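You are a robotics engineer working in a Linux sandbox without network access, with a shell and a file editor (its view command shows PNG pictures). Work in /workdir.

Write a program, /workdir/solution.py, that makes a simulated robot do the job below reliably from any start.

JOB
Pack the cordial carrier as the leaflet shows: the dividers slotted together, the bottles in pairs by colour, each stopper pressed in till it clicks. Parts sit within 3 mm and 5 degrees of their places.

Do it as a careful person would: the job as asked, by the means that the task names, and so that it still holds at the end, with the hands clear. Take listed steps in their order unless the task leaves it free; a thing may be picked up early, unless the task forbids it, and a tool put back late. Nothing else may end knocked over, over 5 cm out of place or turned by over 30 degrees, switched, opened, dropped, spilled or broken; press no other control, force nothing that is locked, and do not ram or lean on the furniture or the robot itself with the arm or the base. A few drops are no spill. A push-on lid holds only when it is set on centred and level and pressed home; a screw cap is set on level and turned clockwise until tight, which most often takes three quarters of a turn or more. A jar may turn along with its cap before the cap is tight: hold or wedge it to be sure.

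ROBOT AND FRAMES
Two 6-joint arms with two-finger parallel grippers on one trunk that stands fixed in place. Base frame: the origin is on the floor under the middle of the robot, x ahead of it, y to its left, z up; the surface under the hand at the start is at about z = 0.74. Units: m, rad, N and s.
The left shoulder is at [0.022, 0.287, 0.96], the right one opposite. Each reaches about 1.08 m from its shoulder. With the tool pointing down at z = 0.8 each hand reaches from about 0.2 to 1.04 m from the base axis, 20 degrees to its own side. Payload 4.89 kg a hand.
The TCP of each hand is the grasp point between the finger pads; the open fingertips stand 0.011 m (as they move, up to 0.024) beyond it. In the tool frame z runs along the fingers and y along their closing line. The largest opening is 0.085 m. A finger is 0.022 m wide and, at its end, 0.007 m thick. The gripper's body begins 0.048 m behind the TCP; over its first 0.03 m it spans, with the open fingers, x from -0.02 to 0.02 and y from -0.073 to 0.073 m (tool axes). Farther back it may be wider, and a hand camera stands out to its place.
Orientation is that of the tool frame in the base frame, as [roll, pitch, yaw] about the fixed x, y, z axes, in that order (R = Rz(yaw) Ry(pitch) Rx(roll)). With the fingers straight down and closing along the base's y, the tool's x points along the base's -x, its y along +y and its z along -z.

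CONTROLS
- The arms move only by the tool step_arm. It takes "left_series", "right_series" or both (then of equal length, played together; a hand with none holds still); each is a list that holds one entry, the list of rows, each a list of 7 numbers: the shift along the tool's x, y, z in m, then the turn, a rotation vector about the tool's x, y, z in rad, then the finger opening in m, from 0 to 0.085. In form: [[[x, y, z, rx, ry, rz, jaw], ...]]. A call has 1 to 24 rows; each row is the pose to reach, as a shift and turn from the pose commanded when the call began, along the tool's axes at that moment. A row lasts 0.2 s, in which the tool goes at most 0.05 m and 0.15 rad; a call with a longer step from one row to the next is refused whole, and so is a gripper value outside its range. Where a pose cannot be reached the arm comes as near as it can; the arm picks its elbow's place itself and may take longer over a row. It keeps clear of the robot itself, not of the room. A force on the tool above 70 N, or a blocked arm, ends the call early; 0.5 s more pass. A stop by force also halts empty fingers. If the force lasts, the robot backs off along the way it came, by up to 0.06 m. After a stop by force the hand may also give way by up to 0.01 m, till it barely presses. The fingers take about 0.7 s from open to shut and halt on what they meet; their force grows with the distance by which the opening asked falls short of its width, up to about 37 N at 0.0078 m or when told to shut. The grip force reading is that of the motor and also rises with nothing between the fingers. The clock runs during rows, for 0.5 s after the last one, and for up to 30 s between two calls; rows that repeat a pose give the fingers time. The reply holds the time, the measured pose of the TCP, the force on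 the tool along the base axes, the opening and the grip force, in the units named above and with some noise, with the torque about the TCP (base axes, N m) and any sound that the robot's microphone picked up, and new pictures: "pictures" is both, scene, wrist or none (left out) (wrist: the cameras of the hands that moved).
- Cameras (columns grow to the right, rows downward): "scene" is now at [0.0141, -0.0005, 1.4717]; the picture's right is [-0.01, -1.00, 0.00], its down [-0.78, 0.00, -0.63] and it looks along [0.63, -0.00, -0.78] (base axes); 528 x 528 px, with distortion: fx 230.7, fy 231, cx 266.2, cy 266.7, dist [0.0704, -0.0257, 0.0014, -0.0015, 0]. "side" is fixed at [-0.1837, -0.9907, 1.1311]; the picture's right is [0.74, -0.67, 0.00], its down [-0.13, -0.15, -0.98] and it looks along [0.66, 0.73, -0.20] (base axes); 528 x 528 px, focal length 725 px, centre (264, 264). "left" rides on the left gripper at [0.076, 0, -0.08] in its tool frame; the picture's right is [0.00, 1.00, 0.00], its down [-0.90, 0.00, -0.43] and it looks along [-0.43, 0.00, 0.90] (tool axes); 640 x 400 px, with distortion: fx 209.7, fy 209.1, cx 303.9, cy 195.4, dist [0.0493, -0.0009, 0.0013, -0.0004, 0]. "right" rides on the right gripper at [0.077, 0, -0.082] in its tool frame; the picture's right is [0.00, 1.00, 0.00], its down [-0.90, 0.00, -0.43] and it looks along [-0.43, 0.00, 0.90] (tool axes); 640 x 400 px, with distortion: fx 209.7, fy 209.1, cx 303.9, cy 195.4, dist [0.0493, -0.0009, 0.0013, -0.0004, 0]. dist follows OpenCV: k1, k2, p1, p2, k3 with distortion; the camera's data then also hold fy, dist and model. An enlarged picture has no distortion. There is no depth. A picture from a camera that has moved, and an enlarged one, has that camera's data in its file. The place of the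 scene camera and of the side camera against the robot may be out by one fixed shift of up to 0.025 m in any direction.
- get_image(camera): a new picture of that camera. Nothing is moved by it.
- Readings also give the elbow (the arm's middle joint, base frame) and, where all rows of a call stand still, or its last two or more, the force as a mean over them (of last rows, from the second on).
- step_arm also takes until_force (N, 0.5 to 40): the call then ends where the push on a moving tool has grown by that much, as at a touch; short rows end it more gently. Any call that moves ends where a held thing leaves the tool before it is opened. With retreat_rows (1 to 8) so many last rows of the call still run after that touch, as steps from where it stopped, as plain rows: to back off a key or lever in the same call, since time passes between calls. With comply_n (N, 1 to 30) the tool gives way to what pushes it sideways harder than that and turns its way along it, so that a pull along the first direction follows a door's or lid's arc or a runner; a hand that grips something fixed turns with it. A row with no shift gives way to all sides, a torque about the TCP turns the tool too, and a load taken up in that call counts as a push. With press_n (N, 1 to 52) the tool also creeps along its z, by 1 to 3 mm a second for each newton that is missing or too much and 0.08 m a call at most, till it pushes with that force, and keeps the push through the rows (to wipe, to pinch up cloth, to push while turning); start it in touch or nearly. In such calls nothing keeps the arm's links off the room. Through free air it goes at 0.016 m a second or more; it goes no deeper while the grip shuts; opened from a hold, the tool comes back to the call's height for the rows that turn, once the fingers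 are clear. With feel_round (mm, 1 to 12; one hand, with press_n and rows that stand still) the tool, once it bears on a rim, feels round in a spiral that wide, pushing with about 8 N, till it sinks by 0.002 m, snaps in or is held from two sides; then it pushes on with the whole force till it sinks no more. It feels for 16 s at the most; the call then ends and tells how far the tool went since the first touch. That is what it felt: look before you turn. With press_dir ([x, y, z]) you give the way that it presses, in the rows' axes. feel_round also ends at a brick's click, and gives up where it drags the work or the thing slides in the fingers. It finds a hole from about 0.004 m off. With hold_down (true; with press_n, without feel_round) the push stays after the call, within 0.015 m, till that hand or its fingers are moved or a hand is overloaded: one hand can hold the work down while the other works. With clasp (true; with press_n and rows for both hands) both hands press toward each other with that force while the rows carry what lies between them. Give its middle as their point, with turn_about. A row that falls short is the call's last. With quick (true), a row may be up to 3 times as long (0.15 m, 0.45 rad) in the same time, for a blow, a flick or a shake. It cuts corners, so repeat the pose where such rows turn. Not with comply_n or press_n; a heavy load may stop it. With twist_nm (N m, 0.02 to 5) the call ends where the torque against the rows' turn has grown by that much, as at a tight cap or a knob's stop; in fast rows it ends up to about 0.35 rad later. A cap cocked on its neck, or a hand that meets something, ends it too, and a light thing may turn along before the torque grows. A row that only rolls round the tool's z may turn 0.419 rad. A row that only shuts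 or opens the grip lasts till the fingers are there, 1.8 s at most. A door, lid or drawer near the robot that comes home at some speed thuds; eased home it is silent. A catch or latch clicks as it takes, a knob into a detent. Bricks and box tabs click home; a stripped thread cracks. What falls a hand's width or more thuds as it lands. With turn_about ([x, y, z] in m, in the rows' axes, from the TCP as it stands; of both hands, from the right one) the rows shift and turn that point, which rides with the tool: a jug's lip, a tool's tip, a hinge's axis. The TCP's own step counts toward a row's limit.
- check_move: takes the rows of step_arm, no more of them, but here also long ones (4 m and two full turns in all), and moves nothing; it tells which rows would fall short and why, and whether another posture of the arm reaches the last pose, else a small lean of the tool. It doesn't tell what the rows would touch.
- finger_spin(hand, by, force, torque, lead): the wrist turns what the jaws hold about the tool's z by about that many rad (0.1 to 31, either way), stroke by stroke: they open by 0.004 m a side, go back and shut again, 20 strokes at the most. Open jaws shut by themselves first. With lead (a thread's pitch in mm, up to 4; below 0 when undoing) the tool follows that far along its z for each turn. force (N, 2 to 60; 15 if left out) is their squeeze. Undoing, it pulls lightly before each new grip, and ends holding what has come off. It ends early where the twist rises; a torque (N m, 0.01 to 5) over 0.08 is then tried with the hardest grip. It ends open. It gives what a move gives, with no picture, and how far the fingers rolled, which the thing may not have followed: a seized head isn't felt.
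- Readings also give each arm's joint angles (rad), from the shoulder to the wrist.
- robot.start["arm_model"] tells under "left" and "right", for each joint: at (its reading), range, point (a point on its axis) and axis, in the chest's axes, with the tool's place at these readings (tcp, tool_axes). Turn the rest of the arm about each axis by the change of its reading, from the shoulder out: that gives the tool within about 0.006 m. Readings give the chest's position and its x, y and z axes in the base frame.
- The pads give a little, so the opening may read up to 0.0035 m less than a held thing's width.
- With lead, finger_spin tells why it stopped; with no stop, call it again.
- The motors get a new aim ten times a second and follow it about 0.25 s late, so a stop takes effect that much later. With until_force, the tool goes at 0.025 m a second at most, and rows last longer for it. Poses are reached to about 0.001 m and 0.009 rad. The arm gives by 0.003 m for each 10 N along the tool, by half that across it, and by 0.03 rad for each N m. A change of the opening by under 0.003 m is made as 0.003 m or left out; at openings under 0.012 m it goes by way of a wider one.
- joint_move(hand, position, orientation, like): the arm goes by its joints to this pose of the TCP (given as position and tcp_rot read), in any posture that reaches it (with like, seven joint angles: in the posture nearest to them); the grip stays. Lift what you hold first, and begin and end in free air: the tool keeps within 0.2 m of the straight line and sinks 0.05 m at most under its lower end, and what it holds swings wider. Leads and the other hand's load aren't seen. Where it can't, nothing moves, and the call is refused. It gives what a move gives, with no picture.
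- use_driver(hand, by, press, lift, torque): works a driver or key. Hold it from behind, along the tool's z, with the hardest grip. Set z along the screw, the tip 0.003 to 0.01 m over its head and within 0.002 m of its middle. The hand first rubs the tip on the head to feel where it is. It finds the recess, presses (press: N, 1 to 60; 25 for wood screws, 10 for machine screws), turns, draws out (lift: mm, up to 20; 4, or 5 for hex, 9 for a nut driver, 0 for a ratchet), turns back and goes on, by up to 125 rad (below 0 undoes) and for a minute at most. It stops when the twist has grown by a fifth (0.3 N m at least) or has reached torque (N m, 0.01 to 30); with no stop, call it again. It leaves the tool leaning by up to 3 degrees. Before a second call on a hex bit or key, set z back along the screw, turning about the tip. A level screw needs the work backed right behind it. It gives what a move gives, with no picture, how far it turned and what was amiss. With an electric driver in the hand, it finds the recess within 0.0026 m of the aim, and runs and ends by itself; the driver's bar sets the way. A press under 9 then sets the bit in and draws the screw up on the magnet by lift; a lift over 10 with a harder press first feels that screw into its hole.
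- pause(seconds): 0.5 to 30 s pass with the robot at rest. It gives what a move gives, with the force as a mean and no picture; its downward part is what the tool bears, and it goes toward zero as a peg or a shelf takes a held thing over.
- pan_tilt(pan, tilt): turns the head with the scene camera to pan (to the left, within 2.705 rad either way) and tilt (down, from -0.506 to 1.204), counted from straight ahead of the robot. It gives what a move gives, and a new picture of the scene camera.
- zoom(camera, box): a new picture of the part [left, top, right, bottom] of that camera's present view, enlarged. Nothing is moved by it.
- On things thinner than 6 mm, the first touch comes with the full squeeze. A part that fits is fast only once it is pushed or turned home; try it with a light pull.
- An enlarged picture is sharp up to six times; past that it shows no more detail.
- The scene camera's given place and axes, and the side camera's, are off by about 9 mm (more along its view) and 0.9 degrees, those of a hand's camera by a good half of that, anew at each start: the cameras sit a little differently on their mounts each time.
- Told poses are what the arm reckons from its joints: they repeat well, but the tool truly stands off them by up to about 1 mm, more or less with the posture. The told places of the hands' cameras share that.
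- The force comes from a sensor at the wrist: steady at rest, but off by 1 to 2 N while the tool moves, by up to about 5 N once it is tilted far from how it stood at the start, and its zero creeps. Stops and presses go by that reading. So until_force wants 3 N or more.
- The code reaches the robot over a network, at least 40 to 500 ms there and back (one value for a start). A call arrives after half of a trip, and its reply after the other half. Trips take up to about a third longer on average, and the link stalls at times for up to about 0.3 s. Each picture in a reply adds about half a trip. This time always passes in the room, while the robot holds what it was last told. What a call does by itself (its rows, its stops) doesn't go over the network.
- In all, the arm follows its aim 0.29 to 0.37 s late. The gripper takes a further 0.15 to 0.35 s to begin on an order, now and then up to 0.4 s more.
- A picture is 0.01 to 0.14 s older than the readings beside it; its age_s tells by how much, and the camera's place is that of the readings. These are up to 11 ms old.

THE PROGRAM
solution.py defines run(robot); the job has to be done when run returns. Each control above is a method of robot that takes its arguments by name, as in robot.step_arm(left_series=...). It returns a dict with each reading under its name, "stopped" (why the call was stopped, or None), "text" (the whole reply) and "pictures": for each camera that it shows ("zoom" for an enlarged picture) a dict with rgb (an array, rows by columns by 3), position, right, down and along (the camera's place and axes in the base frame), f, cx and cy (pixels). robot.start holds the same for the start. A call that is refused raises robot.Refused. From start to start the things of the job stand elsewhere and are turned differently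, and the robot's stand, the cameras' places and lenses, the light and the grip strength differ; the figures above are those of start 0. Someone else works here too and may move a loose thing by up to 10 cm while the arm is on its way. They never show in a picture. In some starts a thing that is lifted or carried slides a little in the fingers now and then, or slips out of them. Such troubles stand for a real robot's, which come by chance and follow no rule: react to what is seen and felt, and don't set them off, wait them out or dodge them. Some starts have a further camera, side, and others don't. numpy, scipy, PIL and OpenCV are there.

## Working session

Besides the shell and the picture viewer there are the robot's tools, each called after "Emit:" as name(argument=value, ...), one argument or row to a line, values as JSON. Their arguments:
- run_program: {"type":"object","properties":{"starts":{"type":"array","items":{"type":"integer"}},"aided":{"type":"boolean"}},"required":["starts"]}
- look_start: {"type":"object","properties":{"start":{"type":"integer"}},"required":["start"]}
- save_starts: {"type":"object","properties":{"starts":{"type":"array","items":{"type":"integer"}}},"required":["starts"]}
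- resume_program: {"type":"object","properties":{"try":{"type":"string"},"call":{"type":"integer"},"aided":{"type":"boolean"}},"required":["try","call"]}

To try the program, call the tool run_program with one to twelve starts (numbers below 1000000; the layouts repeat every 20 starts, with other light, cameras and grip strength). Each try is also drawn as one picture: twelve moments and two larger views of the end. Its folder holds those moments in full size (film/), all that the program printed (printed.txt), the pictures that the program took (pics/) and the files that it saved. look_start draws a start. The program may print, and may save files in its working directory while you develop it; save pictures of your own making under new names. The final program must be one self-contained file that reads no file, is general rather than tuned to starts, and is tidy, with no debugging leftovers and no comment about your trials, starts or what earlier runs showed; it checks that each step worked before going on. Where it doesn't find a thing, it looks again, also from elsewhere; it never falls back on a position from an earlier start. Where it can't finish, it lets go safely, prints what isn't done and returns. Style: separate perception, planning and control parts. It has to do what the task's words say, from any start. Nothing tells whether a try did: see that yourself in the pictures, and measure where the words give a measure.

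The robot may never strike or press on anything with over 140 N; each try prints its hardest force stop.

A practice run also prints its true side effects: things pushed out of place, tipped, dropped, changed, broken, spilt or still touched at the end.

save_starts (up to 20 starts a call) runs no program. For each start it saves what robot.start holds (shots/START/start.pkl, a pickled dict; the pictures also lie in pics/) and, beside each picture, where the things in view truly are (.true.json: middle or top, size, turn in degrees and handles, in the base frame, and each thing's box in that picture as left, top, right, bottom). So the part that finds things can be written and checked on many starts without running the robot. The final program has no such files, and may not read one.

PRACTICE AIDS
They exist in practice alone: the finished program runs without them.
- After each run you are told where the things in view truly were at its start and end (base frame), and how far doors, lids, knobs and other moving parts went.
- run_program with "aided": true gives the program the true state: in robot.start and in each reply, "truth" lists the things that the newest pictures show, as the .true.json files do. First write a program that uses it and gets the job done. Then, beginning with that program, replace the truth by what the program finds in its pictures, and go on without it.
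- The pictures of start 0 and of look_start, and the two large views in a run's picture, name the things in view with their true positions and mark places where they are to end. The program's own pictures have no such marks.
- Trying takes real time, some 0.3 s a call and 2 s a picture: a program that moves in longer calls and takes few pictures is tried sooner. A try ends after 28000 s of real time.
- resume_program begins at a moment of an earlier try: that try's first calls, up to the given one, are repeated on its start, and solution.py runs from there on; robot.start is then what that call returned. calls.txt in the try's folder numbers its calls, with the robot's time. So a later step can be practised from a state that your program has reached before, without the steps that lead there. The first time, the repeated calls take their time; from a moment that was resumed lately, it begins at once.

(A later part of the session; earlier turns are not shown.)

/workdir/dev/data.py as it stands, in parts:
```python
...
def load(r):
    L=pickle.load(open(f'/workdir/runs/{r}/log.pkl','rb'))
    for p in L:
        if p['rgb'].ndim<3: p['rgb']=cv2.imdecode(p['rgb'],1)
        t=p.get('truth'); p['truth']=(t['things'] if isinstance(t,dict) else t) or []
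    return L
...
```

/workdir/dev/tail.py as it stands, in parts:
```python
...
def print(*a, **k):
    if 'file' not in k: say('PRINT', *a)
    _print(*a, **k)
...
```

```bash
cd /workdir && python dev/calls.py 017_start44 531 540 | cut -c1-125; echo; python dev/calls.py 014_start14 510 517 | cut -c1-125; echo;  python dev/calls.py 010_start4 586 592 | cut -c1-125; echo; python dev/calls.py 017_start48 307 311 | cut -c1-125; python - <<'E'
import pickle,numpy as np
L=pickle.load(open('runs/017_start44/log.pkl','rb'))
for i in range(533,541):
    r=L[i][2]; print(i,r['time'],r['right_position'],r['right_width'],r['right_grip_force'],r['right_contact_force'])
print(np.round(L[537][1]['right_series'][0],3))
E
```

```text
531 r 2  aim [ 0.643 -0.503  0.827] [-42.7   0.   -0.2] err [-0.1 -0.1  0.2] 0.0 w39 F [ 2. -0.  1.]   ["right joints allow a
532 r 20 7 aim [ 0.643 -0.503  0.782] [-42.9   0.    0. ] err [ 0.7  0.1 -0. ] 0.4 w39 F [ 1. -0.  0.]   ["right joints allow
533 r 2  aim [ 0.643 -0.504  0.782] [-42.7  -0.2   0.2] err [-0.7 -0.1  0.1] 0.2 w39 F [ 2. -0.  0.]   ["right joints allow a
534 r 2  aim [ 0.643 -0.503  0.782] [-42.7   0.1   0.1] err [0.1 0.2 0.3] 0.1 w39 F [ 2. -0.  0.]   ["right joints allow a tu
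535 r 2  aim [ 0.643 -0.503  0.783] [-42.7   0.1   0.2] err [-0.2  0.2  0.2] 0.1 w25 F [ 2. -0.  0.]   ["right joints allow a
536 r 4  aim [ 0.643 -0.503  0.803] [-42.7   0.    0.2] err [ 0.1  0.  -0.7] 0.1 w25 F [ 2. -0. -1.]   ["right joints allow a
537 r 7  aim [ 0.643 -0.503  0.978] [-42.7   0.1   0.2] err [0.  0.1 0.2] 0.1 w0 F [ 2. -0. -1.]  stopped in row 7  ["right j
538 pause {'seconds': 1}
539 r 2  aim [ 0.643 -0.503  0.978] [-42.7   0.    0.2] err [0. 0. 0.] 0.0 w20 F [ 2. -0. -0.]   ["right joints allow a turn 
540 r 3  aim [ 0.643 -0.503  1.036] [-42.7   0.    0.2] err [-0.3  0.4  0.3] 0.1 w20 F [ 2. -0. -0.]   ["right joints allow a

510 r 2  aim [ 0.868 -0.433  0.775] [-94.2  16.3  -0.2] err [-0.  -0.   0.3] 0.0 w39 F [ 0. -0.  0.]   ["right joints allow a
511 r 2  aim [ 0.868 -0.433  0.774] [-94.2  16.3  -0.2] err [-0.1 -0.3 -0. ] 0.0 w39 F [ 1. -0.  0.]   ["right joints allow a
512 r 2  aim [ 0.868 -0.433  0.774] [-94.2  16.3  -0.2] err [ 0.  -0.1 -0.1] 0.5 w24 F [0. 0. 0.]   ["right joints allow a tu
513 r 4  aim [ 0.868 -0.433  0.794] [-94.2  16.8  -0.1] err [-0.  -0.2 -0.1] 0.0 w24 F [1. 0. 0.]   ["right joints allow a tu
514 r 7  aim [ 0.868 -0.433  0.971] [-94.2  16.8  -0.1] err [-0.7  1.3  0.1] 0.1 w24 F [ 0.  0. -0.]   ["right joints allow a
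515 r 19  aim [0.78  0.002 0.971] [ 15.5 -49.7   0. ] err [  37.3 -180.    -0.9] 53.0 w0 F [ 1.  0. -0.]  stopped in row 11 [
516 pause {'seconds': 1}
517 r 4  aim [ 0.817 -0.178  1.036] [-30.3 -22.2  -0.1] err [0.  0.1 0.8] 0.0 w0 F [ 1.  0. -0.]   ["right joints allow a tur

586 zoom {'camera': 'right', 'box': [243, 170, 352, 239]}
587 r 2  aim [ 0.533 -0.352  0.831] [-75.4   0.2  -0.2] err [-0.2  0.6  0.3] 0.1 w40 F [ 1. -0. -1.]   ["right joints allow a
588 r 20 7 aim [ 0.533 -0.352  0.786] [-75.1   0.    0. ] err [ 0.4 -0.1 -0.1] 0.3 w40 F [ 1. -1.  1.]   ["right joints allow
589 r 2  aim [ 0.534 -0.352  0.785] [-75.4   0.2  -0.1] err [0.1 0.  0.1] 0.0 w25 F [ 1. -0.  1.]   ["right joints allow a tu
590 r 3  aim [ 0.534 -0.352  0.805] [-75.4   0.2  -0.1] err [-0.2 -0.  -0.3] 0.0 w25 F [ 1. -0. -1.]   ["right joints allow a
591 r 7  aim [ 0.534 -0.352  0.969] [-75.4   0.2  -0.1] err [  0.3  -0.1 -40.5] 0.1 w0 F [ 1.  0. -0.]  stopped in row 5  ["r
592 r 5  aim [ 0.534 -0.352  1.033] [-75.5   0.2  -0.1] err [-0.1  0.1  0. ] 0.0 w0 F [ 1. -0. -0.]   ["right joints allow a 

307 l 20 7 aim [0.696 0.261 0.873] [-1.7  0.   0. ] err [ 0.3 -0.4 -0.2] 0.3 w38 F [-1.  0.  0.]   ["left joints allow a turn
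308 l 2  aim [0.696 0.26  0.873] [-1.8 -0.1  0.2] err [0.  0.1 0. ] 0.5 w22 F [-0.  0.  0.]   ["left joints allow a turn abou
309 l 4  aim [0.696 0.26  0.893] [-1.8 -0.2 -0.3] err [ 0.  -0.1  0.3] 0.1 w0 F [-0.  1.  1.]  stopped in row 4  ["left joint
310 pause {'seconds': 1}
311 l 2  aim [0.696 0.26  0.893] [-1.8 -0.2 -0.3] err [0.  0.  0.1] 0.0 w20 F [-0.  1.  0.]   ["left joints allow a turn abou
533 1047.6 [0.6421, -0.504, 0.7823] 0.0388 0.0 [1.5, -0.2, 0.2]
534 1049.0 [0.6429, -0.5031, 0.7826] 0.0388 0.1 [1.9, -0.3, 0.1]
535 1051.0 [0.6427, -0.5029, 0.7828] 0.0248 39.0 [1.8, -0.3, 0.5]
536 1052.8 [0.6428, -0.5029, 0.8021] 0.0248 39.7 [1.6, -0.3, -0.6]
537 1054.9 [0.6428, -0.5028, 0.9778] 0.0 32.1 [2.0, -0.4, -0.8]
538 1056.8 [0.6427, -0.5027, 0.9778] 0.0 32.2 [1.6, -0.4, 0.0]
539 1058.5 [0.6427, -0.5027, 0.9778] 0.02 0.1 [1.7, -0.4, -0.3]
540 1060.2 [0.6424, -0.5023, 1.0362] 0.02 0.1 [2.0, -0.2, -0.4]
[[ 0.     0.    -0.029  0.     0.    -0.     0.   ]
 [ 0.     0.    -0.059  0.     0.    -0.     0.   ]
 [ 0.     0.    -0.088  0.     0.    -0.     0.   ]
 [ 0.     0.    -0.117  0.     0.    -0.     0.   ]
 [ 0.     0.001 -0.146  0.     0.    -0.     0.   ]
 [ 0.     0.001 -0.176  0.     0.    -0.     0.   ]
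 [ 0.     0.001 -0.176  0.     0.    -0.     0.   ]]
```

```bash
cd /workdir && cat > dev/fin.py <<'E'
"""offsets of packed parts from their places, from the truth in aided logs"""
import sys,pickle,numpy as np
for d in sys.argv[1:]:
    L=pickle.load(open(d+'/log.pkl','rb')); Ts=[]
    for _,_,r in L:
        t=r.get('truth'); t=t['things'] if isinstance(t,dict) else t
        if t: Ts.append(t)
    car=[x for T in Ts for x in T if x['name'].startswith('bottle carrier')]
    c0,c1=car[0],car[-1]; T=Ts[-1]; out=[]
    for c in (c1,c0):
        a=np.radians(c['yaw']+90); R=np.array([[np.cos(a),np.sin(a)],[-np.sin(a),np.cos(a)]]); w={}
        for x in T:
            k=x['name'][:4]; p=R@(np.array(x['centre'])-c['centre'])[:2]*1000
            P={'shor':[(0,28),(0,-28)],'hand':[(0,0)],'elde':[(28,56),(-28,56)],'rose':[(28,0),(-28,0)],'sloe':[(28,-56),(-28,-56)]}.get(k)
            if P: w[k]=max(w.get(k,0),min(np.hypot(*(p-q)) for q in P))
        out.append(' '.join('%.1f'%w.get(k,-1) for k in('shor','hand','elde','rose','sloe')))
    print(d[5:],'moved',((np.array(c1['centre'])-c0['centre'])[:2]*1000).round(1),'%.1f'%(c1['yaw']-c0['yaw']),'| rel',out[0],'| abs',out[1],'| n',len(T))
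print(c1)
E
timeout 500 python dev/fin.py runs/017_* runs/015_*
```

```text
017_start40 moved [1. 0.] 0.0 | rel 1.0 1.0 0.0 1.0 2.0 | abs 1.4 0.0 1.0 2.0 1.0 | n 15
017_start41 moved [ 1. -1.] 0.0 | rel 1.0 0.0 1.4 1.4 1.0 | abs 1.4 1.4 2.0 2.0 1.4 | n 15
017_start42 moved [ 0. -2.] 0.0 | rel 1.0 0.0 1.4 1.4 1.4 | abs 2.2 2.0 2.2 2.0 2.2 | n 15
017_start43 moved [1. 1.] 0.0 | rel 0.0 0.0 1.0 1.4 1.4 | abs 1.4 1.4 1.0 2.8 2.8 | n 15
017_start44 moved [2. 1.] 0.0 | rel 1.0 1.0 2.2 2.0 1.4 | abs 2.2 3.2 4.5 2.2 2.0 | n 15
017_start45 moved [1. 0.] 0.0 | rel 1.0 1.4 1.0 1.0 1.4 | abs 1.4 2.2 2.0 2.0 2.2 | n 15
017_start46 moved [0. 1.] 0.0 | rel 1.0 0.0 1.0 1.4 1.0 | abs 2.0 1.0 2.0 2.2 1.4 | n 15
017_start47 moved [ 1. -1.] 0.0 | rel 1.0 1.0 2.0 1.0 1.4 | abs 2.2 2.2 3.2 1.4 2.8 | n 15
017_start48 moved [0. 1.] 0.0 | rel 1.0 1.0 2.2 1.0 1.0 | abs 1.4 1.4 3.2 1.4 0.0 | n 15
017_start49 moved [1. 1.] 0.0 | rel 1.0 0.0 1.0 3.2 1.4 | abs 2.2 1.4 1.0 4.5 2.0 | n 15
017_start50 moved [0. 0.] 0.0 | rel 1.0 1.0 2.2 1.0 1.4 | abs 1.0 1.0 2.2 1.0 1.4 | n 15
017_start51 moved [1. 0.] 0.0 | rel 1.0 1.4 1.4 0.0 1.4 | abs 1.0 1.0 2.0 1.0 1.0 | n 15
015_start21 moved [-1. -2.] 0.0 | rel 0.0 1.0 1.4 1.0 2.2 | abs 2.2 3.2 2.2 2.2 4.2 | n 15
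015_start22 moved [1. 1.] 0.0 | rel 0.0 1.0 2.2 1.0 1.4 | abs 1.4 2.2 3.6 2.2 2.2 | n 15
015_start23 moved [0. 1.] 1.0 | rel 1.1 1.0 1.8 0.5 1.8 | abs 2.2 1.4 3.0 2.0 3.0 | n 15
015_start24 moved [2. 0.] 0.0 | rel 0.0 1.0 2.0 2.2 1.0 | abs 2.0 2.2 2.0 2.0 2.0 | n 15
015_start25 moved [ 0. -3.] 0.0 | rel 1.0 1.0 2.0 2.2 1.4 | abs 2.0 2.0 2.2 3.2 2.2 | n 15
015_start28 moved [1. 0.] 0.0 | rel 1.0 1.0 1.0 1.4 1.0 | abs 1.4 0.0 2.0 1.0 1.0 | n 15
015_start29 moved [-1.  0.] 0.0 | rel 1.0 0.0 1.0 1.4 2.0 | abs 2.0 1.0 2.0 2.0 2.2 | n 15
015_start33 moved [0. 2.] 0.0 | rel 1.4 1.0 1.4 3.2 2.0 | abs 1.4 1.0 1.4 1.4 1.4 | n 15
015_start34 moved [1. 0.] 0.0 | rel 0.0 0.0 1.4 1.4 1.0 | abs 1.0 1.0 2.2 2.2 1.4 | n 15
015_start38 moved [ 0. -1.] 0.0 | rel 0.0 0.0 1.4 1.0 2.2 | abs 1.0 1.0 2.0 1.0 2.8 | n 15
015_start39 moved [ 1. -1.] 0.0 | rel 1.0 1.0 1.4 2.2 1.4 | abs 1.4 1.0 1.0 1.0 2.0 | n 15
015_start52 moved [-1.  0.] 0.0 | rel 1.0 0.0 1.0 1.0 1.0 | abs 1.4 1.0 1.4 0.0 1.0 | n 15
{'name': 'bottle carrier', 'centre': [0.769, -0.045, 0.786], 'size': [0.18, 0.124, 0.07], 'yaw': -90.0, 'tilt': 0, 'foot_top_z': [0.751, 0.821]}
```

View /workdir/runs/017_start44/film.png

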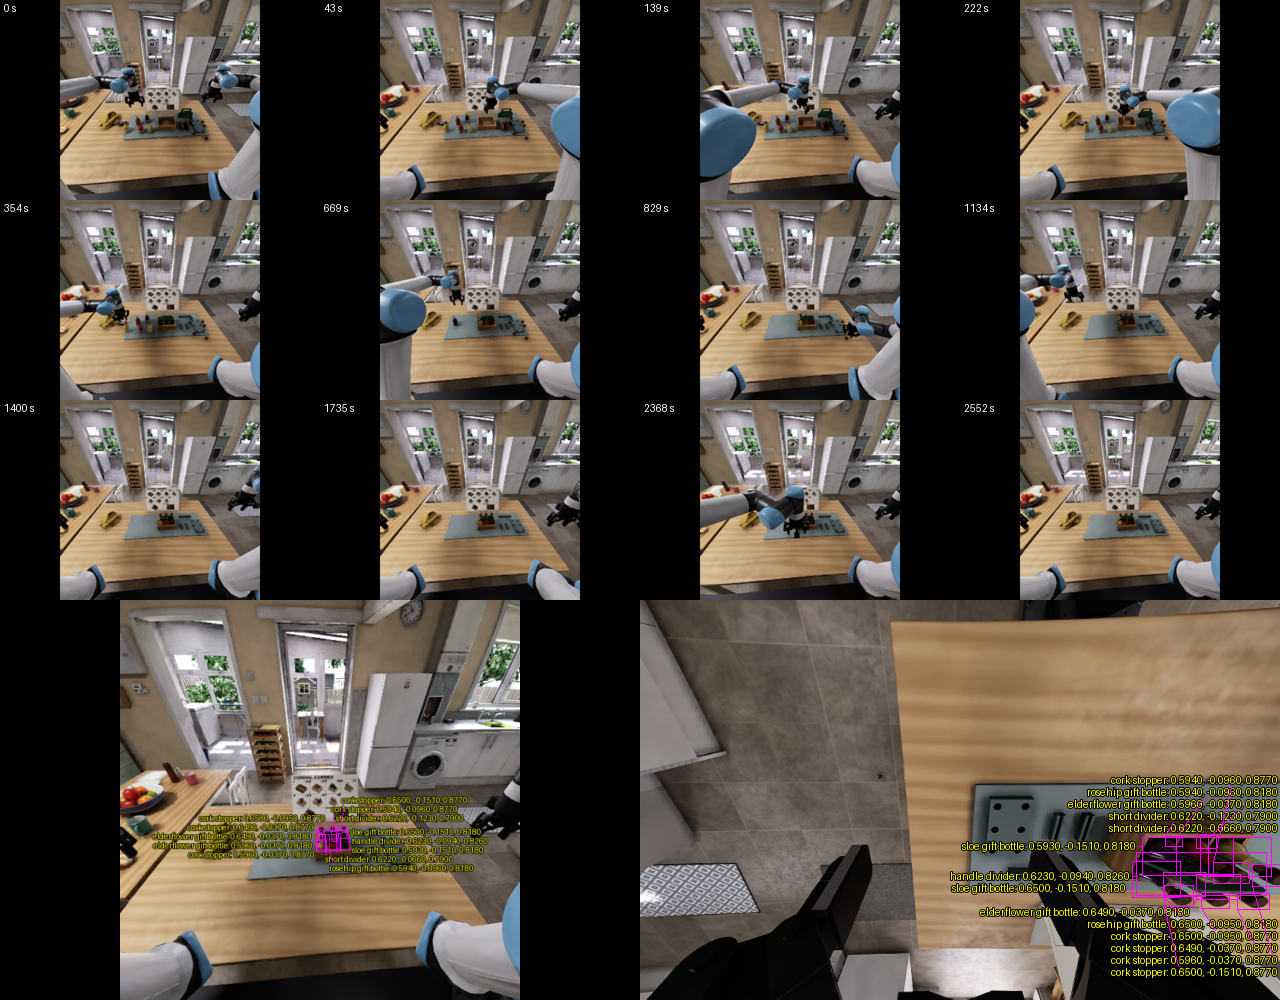

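```bash
cd /workdir && cat > dev/hist.py <<'E'
import sys,pickle,numpy as np
for d in sys.argv[1:]:
    L=pickle.load(open(d+'/log.pkl','rb')); print(d); last={}; car=None
    for i,(n,_,r) in enumerate(L):
        t=r.get('truth'); t=t['things'] if isinstance(t,dict) else t
        for x in t or []:
            if x['name'].startswith('bottle carrier'):
                c=np.round(np.array(x['centre'][:2])*1000)
                if car is None: c0=c
                car=c; last.setdefault('car',[])
                if not last['car'] or last['car'][-1][1]!=tuple(c-c0): last['car'].append((i,tuple(c-c0)))
        for x in t or []:
            if car is None or 'bottle' not in x['name'] or 'carrier' in x['name'] or abs(x['centre'][2]-.818)>.002: continue
            p=np.round(np.array(x['centre'][:2])*1000)-c0
            if abs(p[0])>40 or abs(p[1])>70: continue
            q=np.array([28*np.sign(p[0]),56*round(p[1]/56)]); k=x['name'][:4]+'FN'[int(p[0]<0)]; h=last.setdefault(k,[])
            if not h or h[-1][1]!=tuple(p-q): h.append((i,tuple(p-q)))
    for k,h in last.items(): print('  ',k,' '.join('%d:(%d,%d)'%(i,*p) for i,p in h[:9]))
E
timeout 500 python dev/hist.py runs/017_start49 runs/015_start33 runs/017_start44 runs/015_start21 runs/017_start48; grep -A12 "plan_step far red" runs/017_start49/log.txt | cut -c1-140 | head -8
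```

```text
runs/017_start49
   car 0:(0,0) 165:(0,1) 166:(0,0) 195:(0,1) 438:(1,1)
   eldeF 229:(-1,0) 230:(-1,1) 404:(0,1) 405:(-1,1) 439:(0,1)
   eldeN 255:(-1,0) 505:(0,1)
   roseF 283:(0,1) 284:(1,4) 439:(2,4)
   roseN 310:(1,0) 439:(1,1) 536:(2,1)
   sloeF 334:(0,0) 335:(-1,0) 472:(0,0)
   sloeN 361:(0,0) 362:(1,0) 632:(2,-1) 633:(2,0)
runs/015_start33
   car 0:(0,0) 137:(0,1) 162:(0,2) 187:(0,1) 188:(-1,1) 493:(-1,2) 531:(0,2)
   eldeF 214:(-1,1) 384:(0,1) 385:(-1,1) 455:(0,1) 531:(0,2) 609:(0,1)
   eldeN 241:(-2,1) 384:(-1,1)
   roseF 266:(-2,0) 267:(-2,-1) 420:(-1,-1) 421:(-2,-1) 609:(-1,-1)
   roseN 292:(-1,1) 521:(0,1) 522:(-1,1) 530:(0,1) 531:(0,2) 532:(0,1)
   sloeF 320:(0,0) 455:(1,1) 456:(0,1) 531:(1,1)
   sloeN 348:(-1,-1) 349:(-1,0) 609:(0,0)
runs/017_start44
   car 0:(0,0) 158:(1,0) 418:(2,0) 524:(2,1)
   eldeF 213:(0,1) 418:(1,2) 419:(0,2) 475:(1,2)
   eldeN 235:(1,0) 236:(3,2) 514:(4,2) 515:(3,2) 524:(4,3) 525:(4,2)
   roseF 265:(0,0) 266:(1,0) 453:(2,0) 454:(1,0) 487:(2,0)
   roseN 294:(0,-1) 295:(1,-1) 653:(2,-1)
   sloeF 320:(0,0) 321:(1,0) 488:(2,0)
   sloeN 383:(1,0)
runs/015_start21
   car 0:(0,0) 134:(-1,0) 161:(-2,0) 162:(-2,-1) 201:(-2,-2) 438:(-1,-2)
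   eldeF 272:(-1,-2) 428:(0,-2) 429:(-1,-2) 438:(0,-2)
   eldeN 299:(-2,-1) 300:(-3,-1) 438:(-2,-1)
   roseF 328:(-2,-2) 471:(-1,-1)
   roseN 351:(-2,-2) 504:(-1,-2)
   sloeF 377:(-2,-2) 378:(-1,-3) 471:(-1,-2) 494:(-1,-3) 504:(0,-2) 505:(-1,-2) 640:(0,-2)
   sloeN 401:(-4,-2) 402:(-4,-3) 494:(-3,-3) 539:(-3,-2) 640:(-3,-3)
runs/017_start48
   car 0:(0,0) 182:(-1,0) 447:(-1,1) 590:(0,1)
   eldeF 209:(-2,1) 413:(-1,1) 414:(-2,1) 447:(-1,1) 549:(-1,2)
   eldeN 236:(-2,-1) 237:(-2,2) 511:(-1,3) 512:(-1,2) 549:(-1,3)
   roseF 266:(-2,0) 413:(-2,1) 447:(-1,1) 448:(-2,1) 476:(-1,1)
   roseN 297:(0,0) 298:(-1,0) 413:(0,1)
   sloeF 354:(-1,-1) 447:(0,-1) 476:(0,0)
   sloeN 378:(-1,0) 549:(0,0) 577:(-1,0) 578:(0,0) 590:(0,1) 591:(0,0)
258 441 plan_step far red bottle left [17.0,-0.0,0.0]>[0.0,-0.0,0.0] cost 0.1 
262 446 find_again red bo 0.69 [709.0,306.1,810.7] t0 ERR[-1.0,1.1,0.7] T0 moved[-0.8,0.4,-0.1] fill 0.61 
271 464 check_carrier carrie 0.93 [770.3,56.3,787.1] t0 ERR[0.3,0.3,1.1] T0[0.3] 
273 464 find_in_hand red bo 0.72 [805.6,56.8,999.3] t0 ERR[-0.4,1.8,0.3] T0 slid[1.1,-0.0,-0.1][-0.0,-0.6,-0.2] 
277 469 find_in_hand red bo 0.69 [805.6,57.6,908.4] t1 ERR[-0.4,1.6,-0.6] T1 slid[0.0,0.0,-0.5][0.0,0.8,-0.1] 
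278 469 check_carrier carrie 0.95 [769.9,57.0,787.1] t0 ERR[-0.1,1.0,1.1] T0[0.2] 
284 486 lower True [0.8,0.4,-0.9] 
286 489 plan_step near red bottle left [15.0,-0.0,0.0]>[0.0,-0.0,0.0] cost 0.1 
```

```bash
cd /workdir && cat > dev/rel.py <<'E'
import sys,pickle,numpy as np
def show(run,a,b,name):
    L=pickle.load(open('runs/'+run+'/log.pkl','rb')); print(run)
    for i in range(a,b):
        n,kw,r=L[i]; t=r.get('truth'); t=t['things'] if isinstance(t,dict) else t
        s='left' if 'left_series' in kw else 'right'
        if n!='step_arm': continue
        p=np.array(r[s+'_position']); x=min([x for x in t if x['name'].startswith(name)],key=lambda x:np.linalg.norm(np.array(x['centre'])-p+[0,0,.05]))
        print(i,len(kw[s+'_series'][0]),kw.get('until_force'),(p*1000).round(1),np.round(np.degrees(r[s+'_tcp_rot']),1),'w%.1f'%(r[s+'_width']*1000),r[s+'_contact_force'],r[s+'_ft_torque'],x['centre'],x['tilt'])
show('017_start49',279,286,'rose'); show('017_start44',232,238,'elde'); show('017_start48',233,239,'elde')
E
python dev/rel.py
```

```text
017_start49
279 2 None [798.1  54.6 958.5] [ 1.796e+02  1.000e-01 -1.796e+02] w22.8 [-0.4, 0.1, -2.0] [0.0, -0.06, 0.0] [0.799, 0.055, 0.895] 0
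280 2 None [798.4  55.8 958.7] [ 1.796e+02  1.000e-01 -1.796e+02] w22.8 [-0.3, 0.0, -2.0] [0.02, -0.06, 0.0] [0.799, 0.056, 0.896] 0
281 2 None [797.6  55.6 958.4] [ 1.796e+02  1.000e-01 -1.796e+02] w22.8 [0.1, -0.6, -1.8] [0.1, -0.02, 0.0] [0.798, 0.056, 0.895] 0
282 23 7 [797.3  55.9 903.8] [ 1.796e+02  1.000e-01 -1.796e+02] w22.8 [0.2, -0.1, -2.1] [0.02, 0.0, 0.03] [0.798, 0.056, 0.841] 0
283 16 7 [798.4  55.7 881.3] [ 1.796e+02  1.000e-01 -1.796e+02] w22.4 [0.3, 0.0, -1.9] [0.0, 0.07, 0.01] [0.798, 0.056, 0.818] 0
284 2 None [798.5  55.7 881.4] [ 1.796e+02  1.000e-01 -1.796e+02] w38.1 [-0.1, 0.1, -0.1] [-0.01, -0.03, 0.0] [0.799, 0.059, 0.818] 0
285 6 None [798.1  55.8 926.4] [ 1.796e+02  1.000e-01 -1.796e+02] w38.1 [-0.3, -0.2, -0.7] [0.04, -0.05, 0.0] [0.799, 0.059, 0.818] 0
017_start44
233 3 None [594.  -38.7 956.2] [-1.795e+02 -1.000e-01  1.505e+02] w22.8 [-1.1, -0.3, -2.2] [0.02, -0.13, 0.0] [0.593, -0.039, 0.893] 0
234 23 7 [593.9 -39.  901.3] [-1.795e+02 -1.000e-01  1.505e+02] w22.8 [0.0, -0.3, -2.4] [0.05, 0.01, 0.0] [0.593, -0.039, 0.838] 0
235 16 7 [593.8 -39.3 881.7] [-179.5    0.   150.5] w22.8 [0.1, 0.0, -2.0] [-0.03, -0.01, 0.0] [0.593, -0.039, 0.818] 0
236 2 None [594.  -38.4 881.5] [-1.795e+02 -1.000e-01  1.505e+02] w38.0 [-0.5, -0.1, -0.6] [0.0, -0.06, 0.0] [0.595, -0.037, 0.818] 0
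237 6 None [593.9 -38.5 926.9] [-1.795e+02 -1.000e-01  1.505e+02] w38.0 [-0.2, 0.1, -0.5] [-0.01, -0.02, -0.01] [0.595, -0.037, 0.818] 0
017_start48
233 2 None [591.  161.7 957.9] [-179.9    0.4  165.1] w23.6 [-0.2, 0.2, -1.8] [-0.04, -0.03, 0.02] [0.591, 0.162, 0.894] 0
234 2 None [591.  160.5 957.7] [-1.797e+02 -1.000e-01  1.651e+02] w23.6 [-0.3, -0.1, -1.8] [0.0, -0.04, 0.03] [0.59, 0.161, 0.894] 0
235 23 7 [591.2 160.5 902.8] [-1.797e+02 -1.000e-01  1.651e+02] w23.6 [-0.3, 0.0, -1.2] [-0.01, -0.05, 0.03] [0.591, 0.16, 0.839] 0
236 16 7 [590.5 160.  882. ] [-1.797e+02 -1.000e-01  1.651e+02] w23.6 [-0.3, 0.1, -1.5] [-0.02, -0.04, 0.03] [0.59, 0.16, 0.818] 0
237 2 None [590.4 159.9 882.1] [-1.797e+02 -1.000e-01  1.651e+02] w37.6 [-0.4, -0.1, -0.2] [0.01, -0.05, 0.05] [0.59, 0.163, 0.818] 0
238 6 None [591.  160.2 926.8] [-1.797e+02 -1.000e-01  1.651e+02] w37.6 [-0.3, -0.2, 0.4] [0.01, -0.02, 0.01] [0.59, 0.163, 0.818] 0
```

```bash
cd /workdir && cat > dev/rel2.py <<'E'
import sys,pickle,numpy as np
from scipy.spatial.transform import Rotation as R
from collections import Counter
A=[]
for d in sys.argv[1:]:
    L=pickle.load(open(d+'/log.pkl','rb')); out=[]
    tr=lambda r:(lambda t:t['things'] if isinstance(t,dict) else t)(r.get('truth'))
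    for i in range(2,len(L)-1):
        n,kw,r=L[i]
        if n!='step_arm' or L[i-1][0]!='step_arm': continue
        s='left' if 'left_series' in kw else 'right'; q=L[i-1][2]
        if not(q[s+'_grip_force']>10 and r[s+'_grip_force']<5 and q[s+'_width']>.015 and tr(r) and tr(q)): continue
        p=np.array(r[s+'_position'])
        if abs(p[2]-.882)>.02 or q[s+'_width']>.03: continue
        f=lambda r:min(tr(r),key=lambda x:np.linalg.norm(np.array(x['centre'])-p+[0,0,.063]))
        a,b=f(q),f(L[i+1][2])
        if 'gift' not in a['name'] or p[2]-a['centre'][2]>.078 and a['centre'][2]<.8185 and p[2]>.895: continue
        M=R.from_euler('xyz',r[s+'_tcp_rot']).as_matrix(); m=(np.array(b['centre'])-a['centre'])*1000@M
        out.append('(%.0f,%.0f|F%.0f)'%(m[0]+0.01,m[1]+0.01,q[s+'_contact_force'][2]-r[s+'_contact_force'][2])); A.append(np.hypot(*m[:2])); g=q[s+'_grip_force']
    print(d[9:],'g%.0f'%g,' '.join(out).replace('-0','0'))
print(sorted(Counter(np.round(A)).items()))
E
timeout 550 python dev/rel2.py runs/017_* runs/015_*
```

```text
start40 g35 (0,0|F-2) (0,-1|F-2) (0,-1|F-1) (0,0|F-1) (1,0|F-2)
start41 g28 (0,0|F0) (1,1|F0) (0,-1|F0) (0,0|F-2) (1,0|F0) (0,0|F0) (0,0|F1)
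start42 g41 (0,-1|F-2) (0,0|F-2) (0,-1|F-2) (0,0|F-2) (0,0|F-2) (0,-1|F-2) (0,0|F2) (0,0|F1)
start43 g43 (0,0|F0) (1,1|F-2) (0,0|F-2) (0,2|F-2) (-1,1|F-2) (0,2|F-2) (0,0|F2)
start44 g41 (0,0|F-2) (-1,3|F-1) (-1,0|F-1) (-1,0|F-1) (-1,1|F-2) (0,0|F-2)
start45 g38 (0,0|F-2) (1,0|F-2) (-1,0|F-1) (0,-1|F-2) (0,-1|F-2) (0,0|F-2) (0,0|F1)
start46 g31 (0,0|F-2) (0,0|F-2) (0,0|F-1) (0,0|F-2) (-1,1|F-2) (0,-1|F-2)
start47 g38 (0,-2|F-2) (0,-1|F-2) (0,0|F-1) (0,0|F-2) (-1,0|F-2) (0,-1|F-2)
start48 g44 (0,0|F-2) (1,3|F-1) (0,0|F-2) (1,0|F0) (0,0|F-2) (0,0|F-2) (0,-1|F2)
start49 g44 (0,1|F1) (0,0|F0) (-1,3|F-2) (0,0|F-2) (1,0|F-2) (-1,0|F-2)
start50 g37 (-1,-1|F-2) (0,-1|F-2) (1,-1|F-2) (1,0|F-2) (1,0|F0) (0,0|F-2)
start51 g29 (1,0|F1) (0,0|F0) (0,0|F0) (0,0|F-1) (0,0|F0)
start21 g27 (0,0|F0) (1,0|F-2) (0,0|F0) (0,0|F0) (-1,0|F-2) (0,-1|F-1) (0,0|F0)
start22 g28 (0,0|F-2) (0,0|F-2) (0,0|F-2) (0,0|F-2) (-1,1|F-2) (0,0|F-1) (0,0|F2) (0,0|F2) (0,0|F2)
start23 g36 (-1,0|F-2) (1,0|F-2) (0,0|F-2) (0,0|F-2) (0,0|F1) (0,0|F-1) (0,0|F0)
start24 g33 (1,0|F-2) (0,0|F-2) (-1,0|F-2) (1,0|F-2) (-1,1|F-1) (-1,0|F-2)
start25 g28 (-1,0|F-2) (0,0|F1) (0,0|F-2) (0,-1|F-2) (-1,1|F-2) (0,0|F-1) (0,0|F1)
start28 g40 (0,-1|F-2) (0,0|F-2) (0,0|F-2) (0,-1|F-2) (-1,-1|F-1) (0,0|F-2) (0,0|F2)
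start29 g37 (0,0|F0) (0,0|F-2) (0,0|F-3) (0,0|F-2) (0,-1|F-2) (1,-1|F-2) (0,0|F1)
start33 g34 (0,0|F-2) (0,0|F-2) (0,-1|F-2) (0,0|F0) (0,0|F-2) (0,1|F-2) (0,0|F1)
start34 g31 (1,-1|F-2) (0,0|F-2) (0,0|F0) (0,-1|F-2) (0,-1|F0) (0,0|F-1)
start38 g34 (0,0|F-2) (0,0|F-2) (0,0|F-2) (0,0|F-2) (-1,1|F-2) (0,-1|F-2) (0,0|F1)
start39 g31 (0,0|F-2) (0,0|F0) (0,0|F0) (-1,0|F-2) (0,0|F1) (0,0|F-2)
start52 g33 (0,0|F0) (0,0|F-2) (0,0|F-2) (-1,-1|F-2) (0,-1|F0) (-1,0|F-2)
[(np.float64(0.0), 88), (np.float64(1.0), 64), (np.float64(2.0), 3), (np.float64(3.0), 3)]
```

```bash
cd /workdir && cat > solution.py <<'E'
import numpy as np
def run(robot):
    def go(dz,w,n=2):
        r=robot.step_arm(left_series=[[[0,0,dz,0,0,0,w]]*n]); t=r['truth']; t=t['things'] if isinstance(t,dict) else t
        p=np.array(r['left_position']); x=min(t,key=lambda x:np.linalg.norm(np.array(x['centre'])-p+[0,0,.063]))
        print(dz,w,r['left_position'],r['left_width'],r['left_grip_force'],r['left_contact_force'],x['centre'],x['tilt'])
    go(0.001,0); go(0,0.038); go(0,0.038)
E
```

```text
(no output)
```

Emit:
resume_program(
  try="017_start49",
  call=283,
  aided=true,
)

```text
start 49: the program ran to its end; ended at 490 s after 3 calls; force stops 0; side effects: none; picture: runs/018_start49/film.png
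truly, at the start (base frame, m): short divider middle [0.74, -0.1, 0.782], turned 0.0 degrees; short divider middle [0.74, -0.16, 0.782], turned 0.0 degrees; handle divider middle [0.875, -0.18, 0.818], turned -90.0 degrees; elderflower gift bottle middle [0.694, 0.391, 0.81], turned -130.0 degrees; elderflower gift bottle middle [0.71, 0.22, 0.81], turned -90.0 degrees; rosehip gift bottle middle [0.71, 0.305, 0.81], turned -90.0 degrees; rosehip gift bottle middle [0.86, 0.293, 0.81], turned 73.0 degrees; sloe gift bottle middle [0.79, 0.407, 0.81], turned -93.0 degrees; sloe gift bottle middle [0.834, 0.202, 0.81], turned -62.0 degrees; cork stopper middle [0.63, -0.288, 0.755], turned 77.0 degrees; cork stopper middle [0.629, -0.232, 0.754], turned -139.0 degrees; cork stopper middle [0.74, -0.299, 0.769], turned -90.0 degrees; cork stopper middle [0.74, -0.241, 0.769], turned -90.0 degrees; cork stopper middle [0.844, -0.334, 0.765], turned 121.0 degrees; cork stopper middle [0.798, -0.241, 0.769], turned -90.0 degrees; bottle carrier middle [0.77, 0.055, 0.786], turned -90.0 degrees
truly, at the end (base frame, m): short divider middle [0.77, 0.084, 0.79], turned 0.0 degrees; short divider middle [0.771, 0.028, 0.79], turned 0.0 degrees; handle divider middle [0.77, 0.056, 0.826], turned -90.0 degrees; elderflower gift bottle middle [0.741, 0.111, 0.818], turned -146.0 degrees; elderflower gift bottle middle [0.797, 0.112, 0.818], turned -94.0 degrees; rosehip gift bottle middle [0.798, 0.057, 0.818], turned -109.0 degrees; rosehip gift bottle middle [0.86, 0.293, 0.81], turned 73.0 degrees; sloe gift bottle middle [0.79, 0.407, 0.81], turned -93.0 degrees; sloe gift bottle middle [0.834, 0.202, 0.81], turned -62.0 degrees; cork stopper middle [0.63, -0.287,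 0.755], turned 76.0 degrees; cork stopper middle [0.629, -0.232, 0.754], turned -139.0 degrees; cork stopper middle [0.74, -0.299, 0.769], turned -90.0 degrees; cork stopper middle [0.74, -0.241, 0.769], turned -90.0 degrees; cork stopper middle [0.844, -0.334, 0.765], turned 121.0 degrees; cork stopper middle [0.798, -0.241, 0.769], turned -90.0 degrees; bottle carrier middle [0.77, 0.056, 0.786], turned -90.0 degrees
0.001 0 [0.7984, 0.0557, 0.8814] 0.0224 43.4 [0.2, 0.0, -0.5] [0.798, 0.056, 0.818] 0
0 0.038 [0.7984, 0.0558, 0.8803] 0.0381 0.0 [0.1, -0.2, 0.2] [0.798, 0.057, 0.818] 0
0 0.038 [0.7984, 0.0558, 0.8803] 0.0381 0.1 [0.2, -0.3, 0.2] [0.798, 0.057, 0.818] 0
```

```bash
cd /workdir && sed -i 's/go(0.001,0); go(0,0.038); go(0,0.038)/go(0,0.022); go(0,0.026); go(0,0.038)/' solution.py
```

```text
(no output)
```

Emit:
resume_program(
  try="017_start49",
  call=283,
  aided=true,
)

```text
start 49: the program ran to its end; ended at 491 s after 3 calls; force stops 0; side effects: none; picture: runs/019_start49/film.png
truly, at the start (base frame, m): short divider middle [0.74, -0.1, 0.782], turned 0.0 degrees; short divider middle [0.74, -0.16, 0.782], turned 0.0 degrees; handle divider middle [0.875, -0.18, 0.818], turned -90.0 degrees; elderflower gift bottle middle [0.694, 0.391, 0.81], turned -130.0 degrees; elderflower gift bottle middle [0.71, 0.22, 0.81], turned -90.0 degrees; rosehip gift bottle middle [0.71, 0.305, 0.81], turned -90.0 degrees; rosehip gift bottle middle [0.86, 0.293, 0.81], turned 73.0 degrees; sloe gift bottle middle [0.79, 0.407, 0.81], turned -93.0 degrees; sloe gift bottle middle [0.834, 0.202, 0.81], turned -62.0 degrees; cork stopper middle [0.63, -0.288, 0.755], turned 77.0 degrees; cork stopper middle [0.629, -0.232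, 0.754], turned -139.0 degrees; cork stopper middle [0.74, -0.299, 0.769], turned -90.0 degrees; cork stopper middle [0.74, -0.241, 0.769], turned -90.0 degrees; cork stopper middle [0.844, -0.334, 0.765], turned 121.0 degrees; cork stopper middle [0.798, -0.241, 0.769], turned -90.0 degrees; bottle carrier middle [0.77, 0.055, 0.786], turned -90.0 degrees
truly, at the end (base frame, m): short divider middle [0.77, 0.084, 0.79], turned 0.0 degrees; short divider middle [0.771, 0.028, 0.79], turned 0.0 degrees; handle divider middle [0.77, 0.056, 0.826], turned -90.0 degrees; elderflower gift bottle middle [0.741, 0.111, 0.818], turned -146.0 degrees; elderflower gift bottle middle [0.797, 0.112, 0.818], turned -94.0 degrees; rosehip gift bottle middle [0.8, 0.059, 0.818], turned -109.0 degrees; rosehip gift bottle middle [0.86, 0.293, 0.81], turned 73.0 degrees; sloe gift bottle middle [0.79, 0.407, 0.81], turned -93.0 degrees; sloe gift bottle middle [0.834, 0.202, 0.81], turned -62.0 degrees; cork stopper middle [0.63, -0.287, 0.755], turned 76.0 degrees; cork stopper middle [0.629, -0.232, 0.754], turned -139.0 degrees; cork stopper middle [0.74, -0.299, 0.769], turned -90.0 degrees; cork stopper middle [0.74, -0.241, 0.769], turned -90.0 degrees; cork stopper middle [0.844, -0.334, 0.765], turned 121.0 degrees; cork stopper middle [0.798, -0.241, 0.769], turned -90.0 degrees; bottle carrier middle [0.77, 0.056, 0.786], turned -90.0 degrees
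0 0.022 [0.7984, 0.0558, 0.8816] 0.0228 1.8 [0.0, 0.7, 1.1] [0.799, 0.057, 0.818] 1
0 0.026 [0.7982, 0.0557, 0.8814] 0.0255 0.4 [0.0, 0.3, -0.4] [0.799, 0.058, 0.818] 1
0 0.038 [0.7982, 0.0557, 0.8815] 0.0377 0.0 [-0.2, 0.1, -0.3] [0.8, 0.059, 0.818] 0
```

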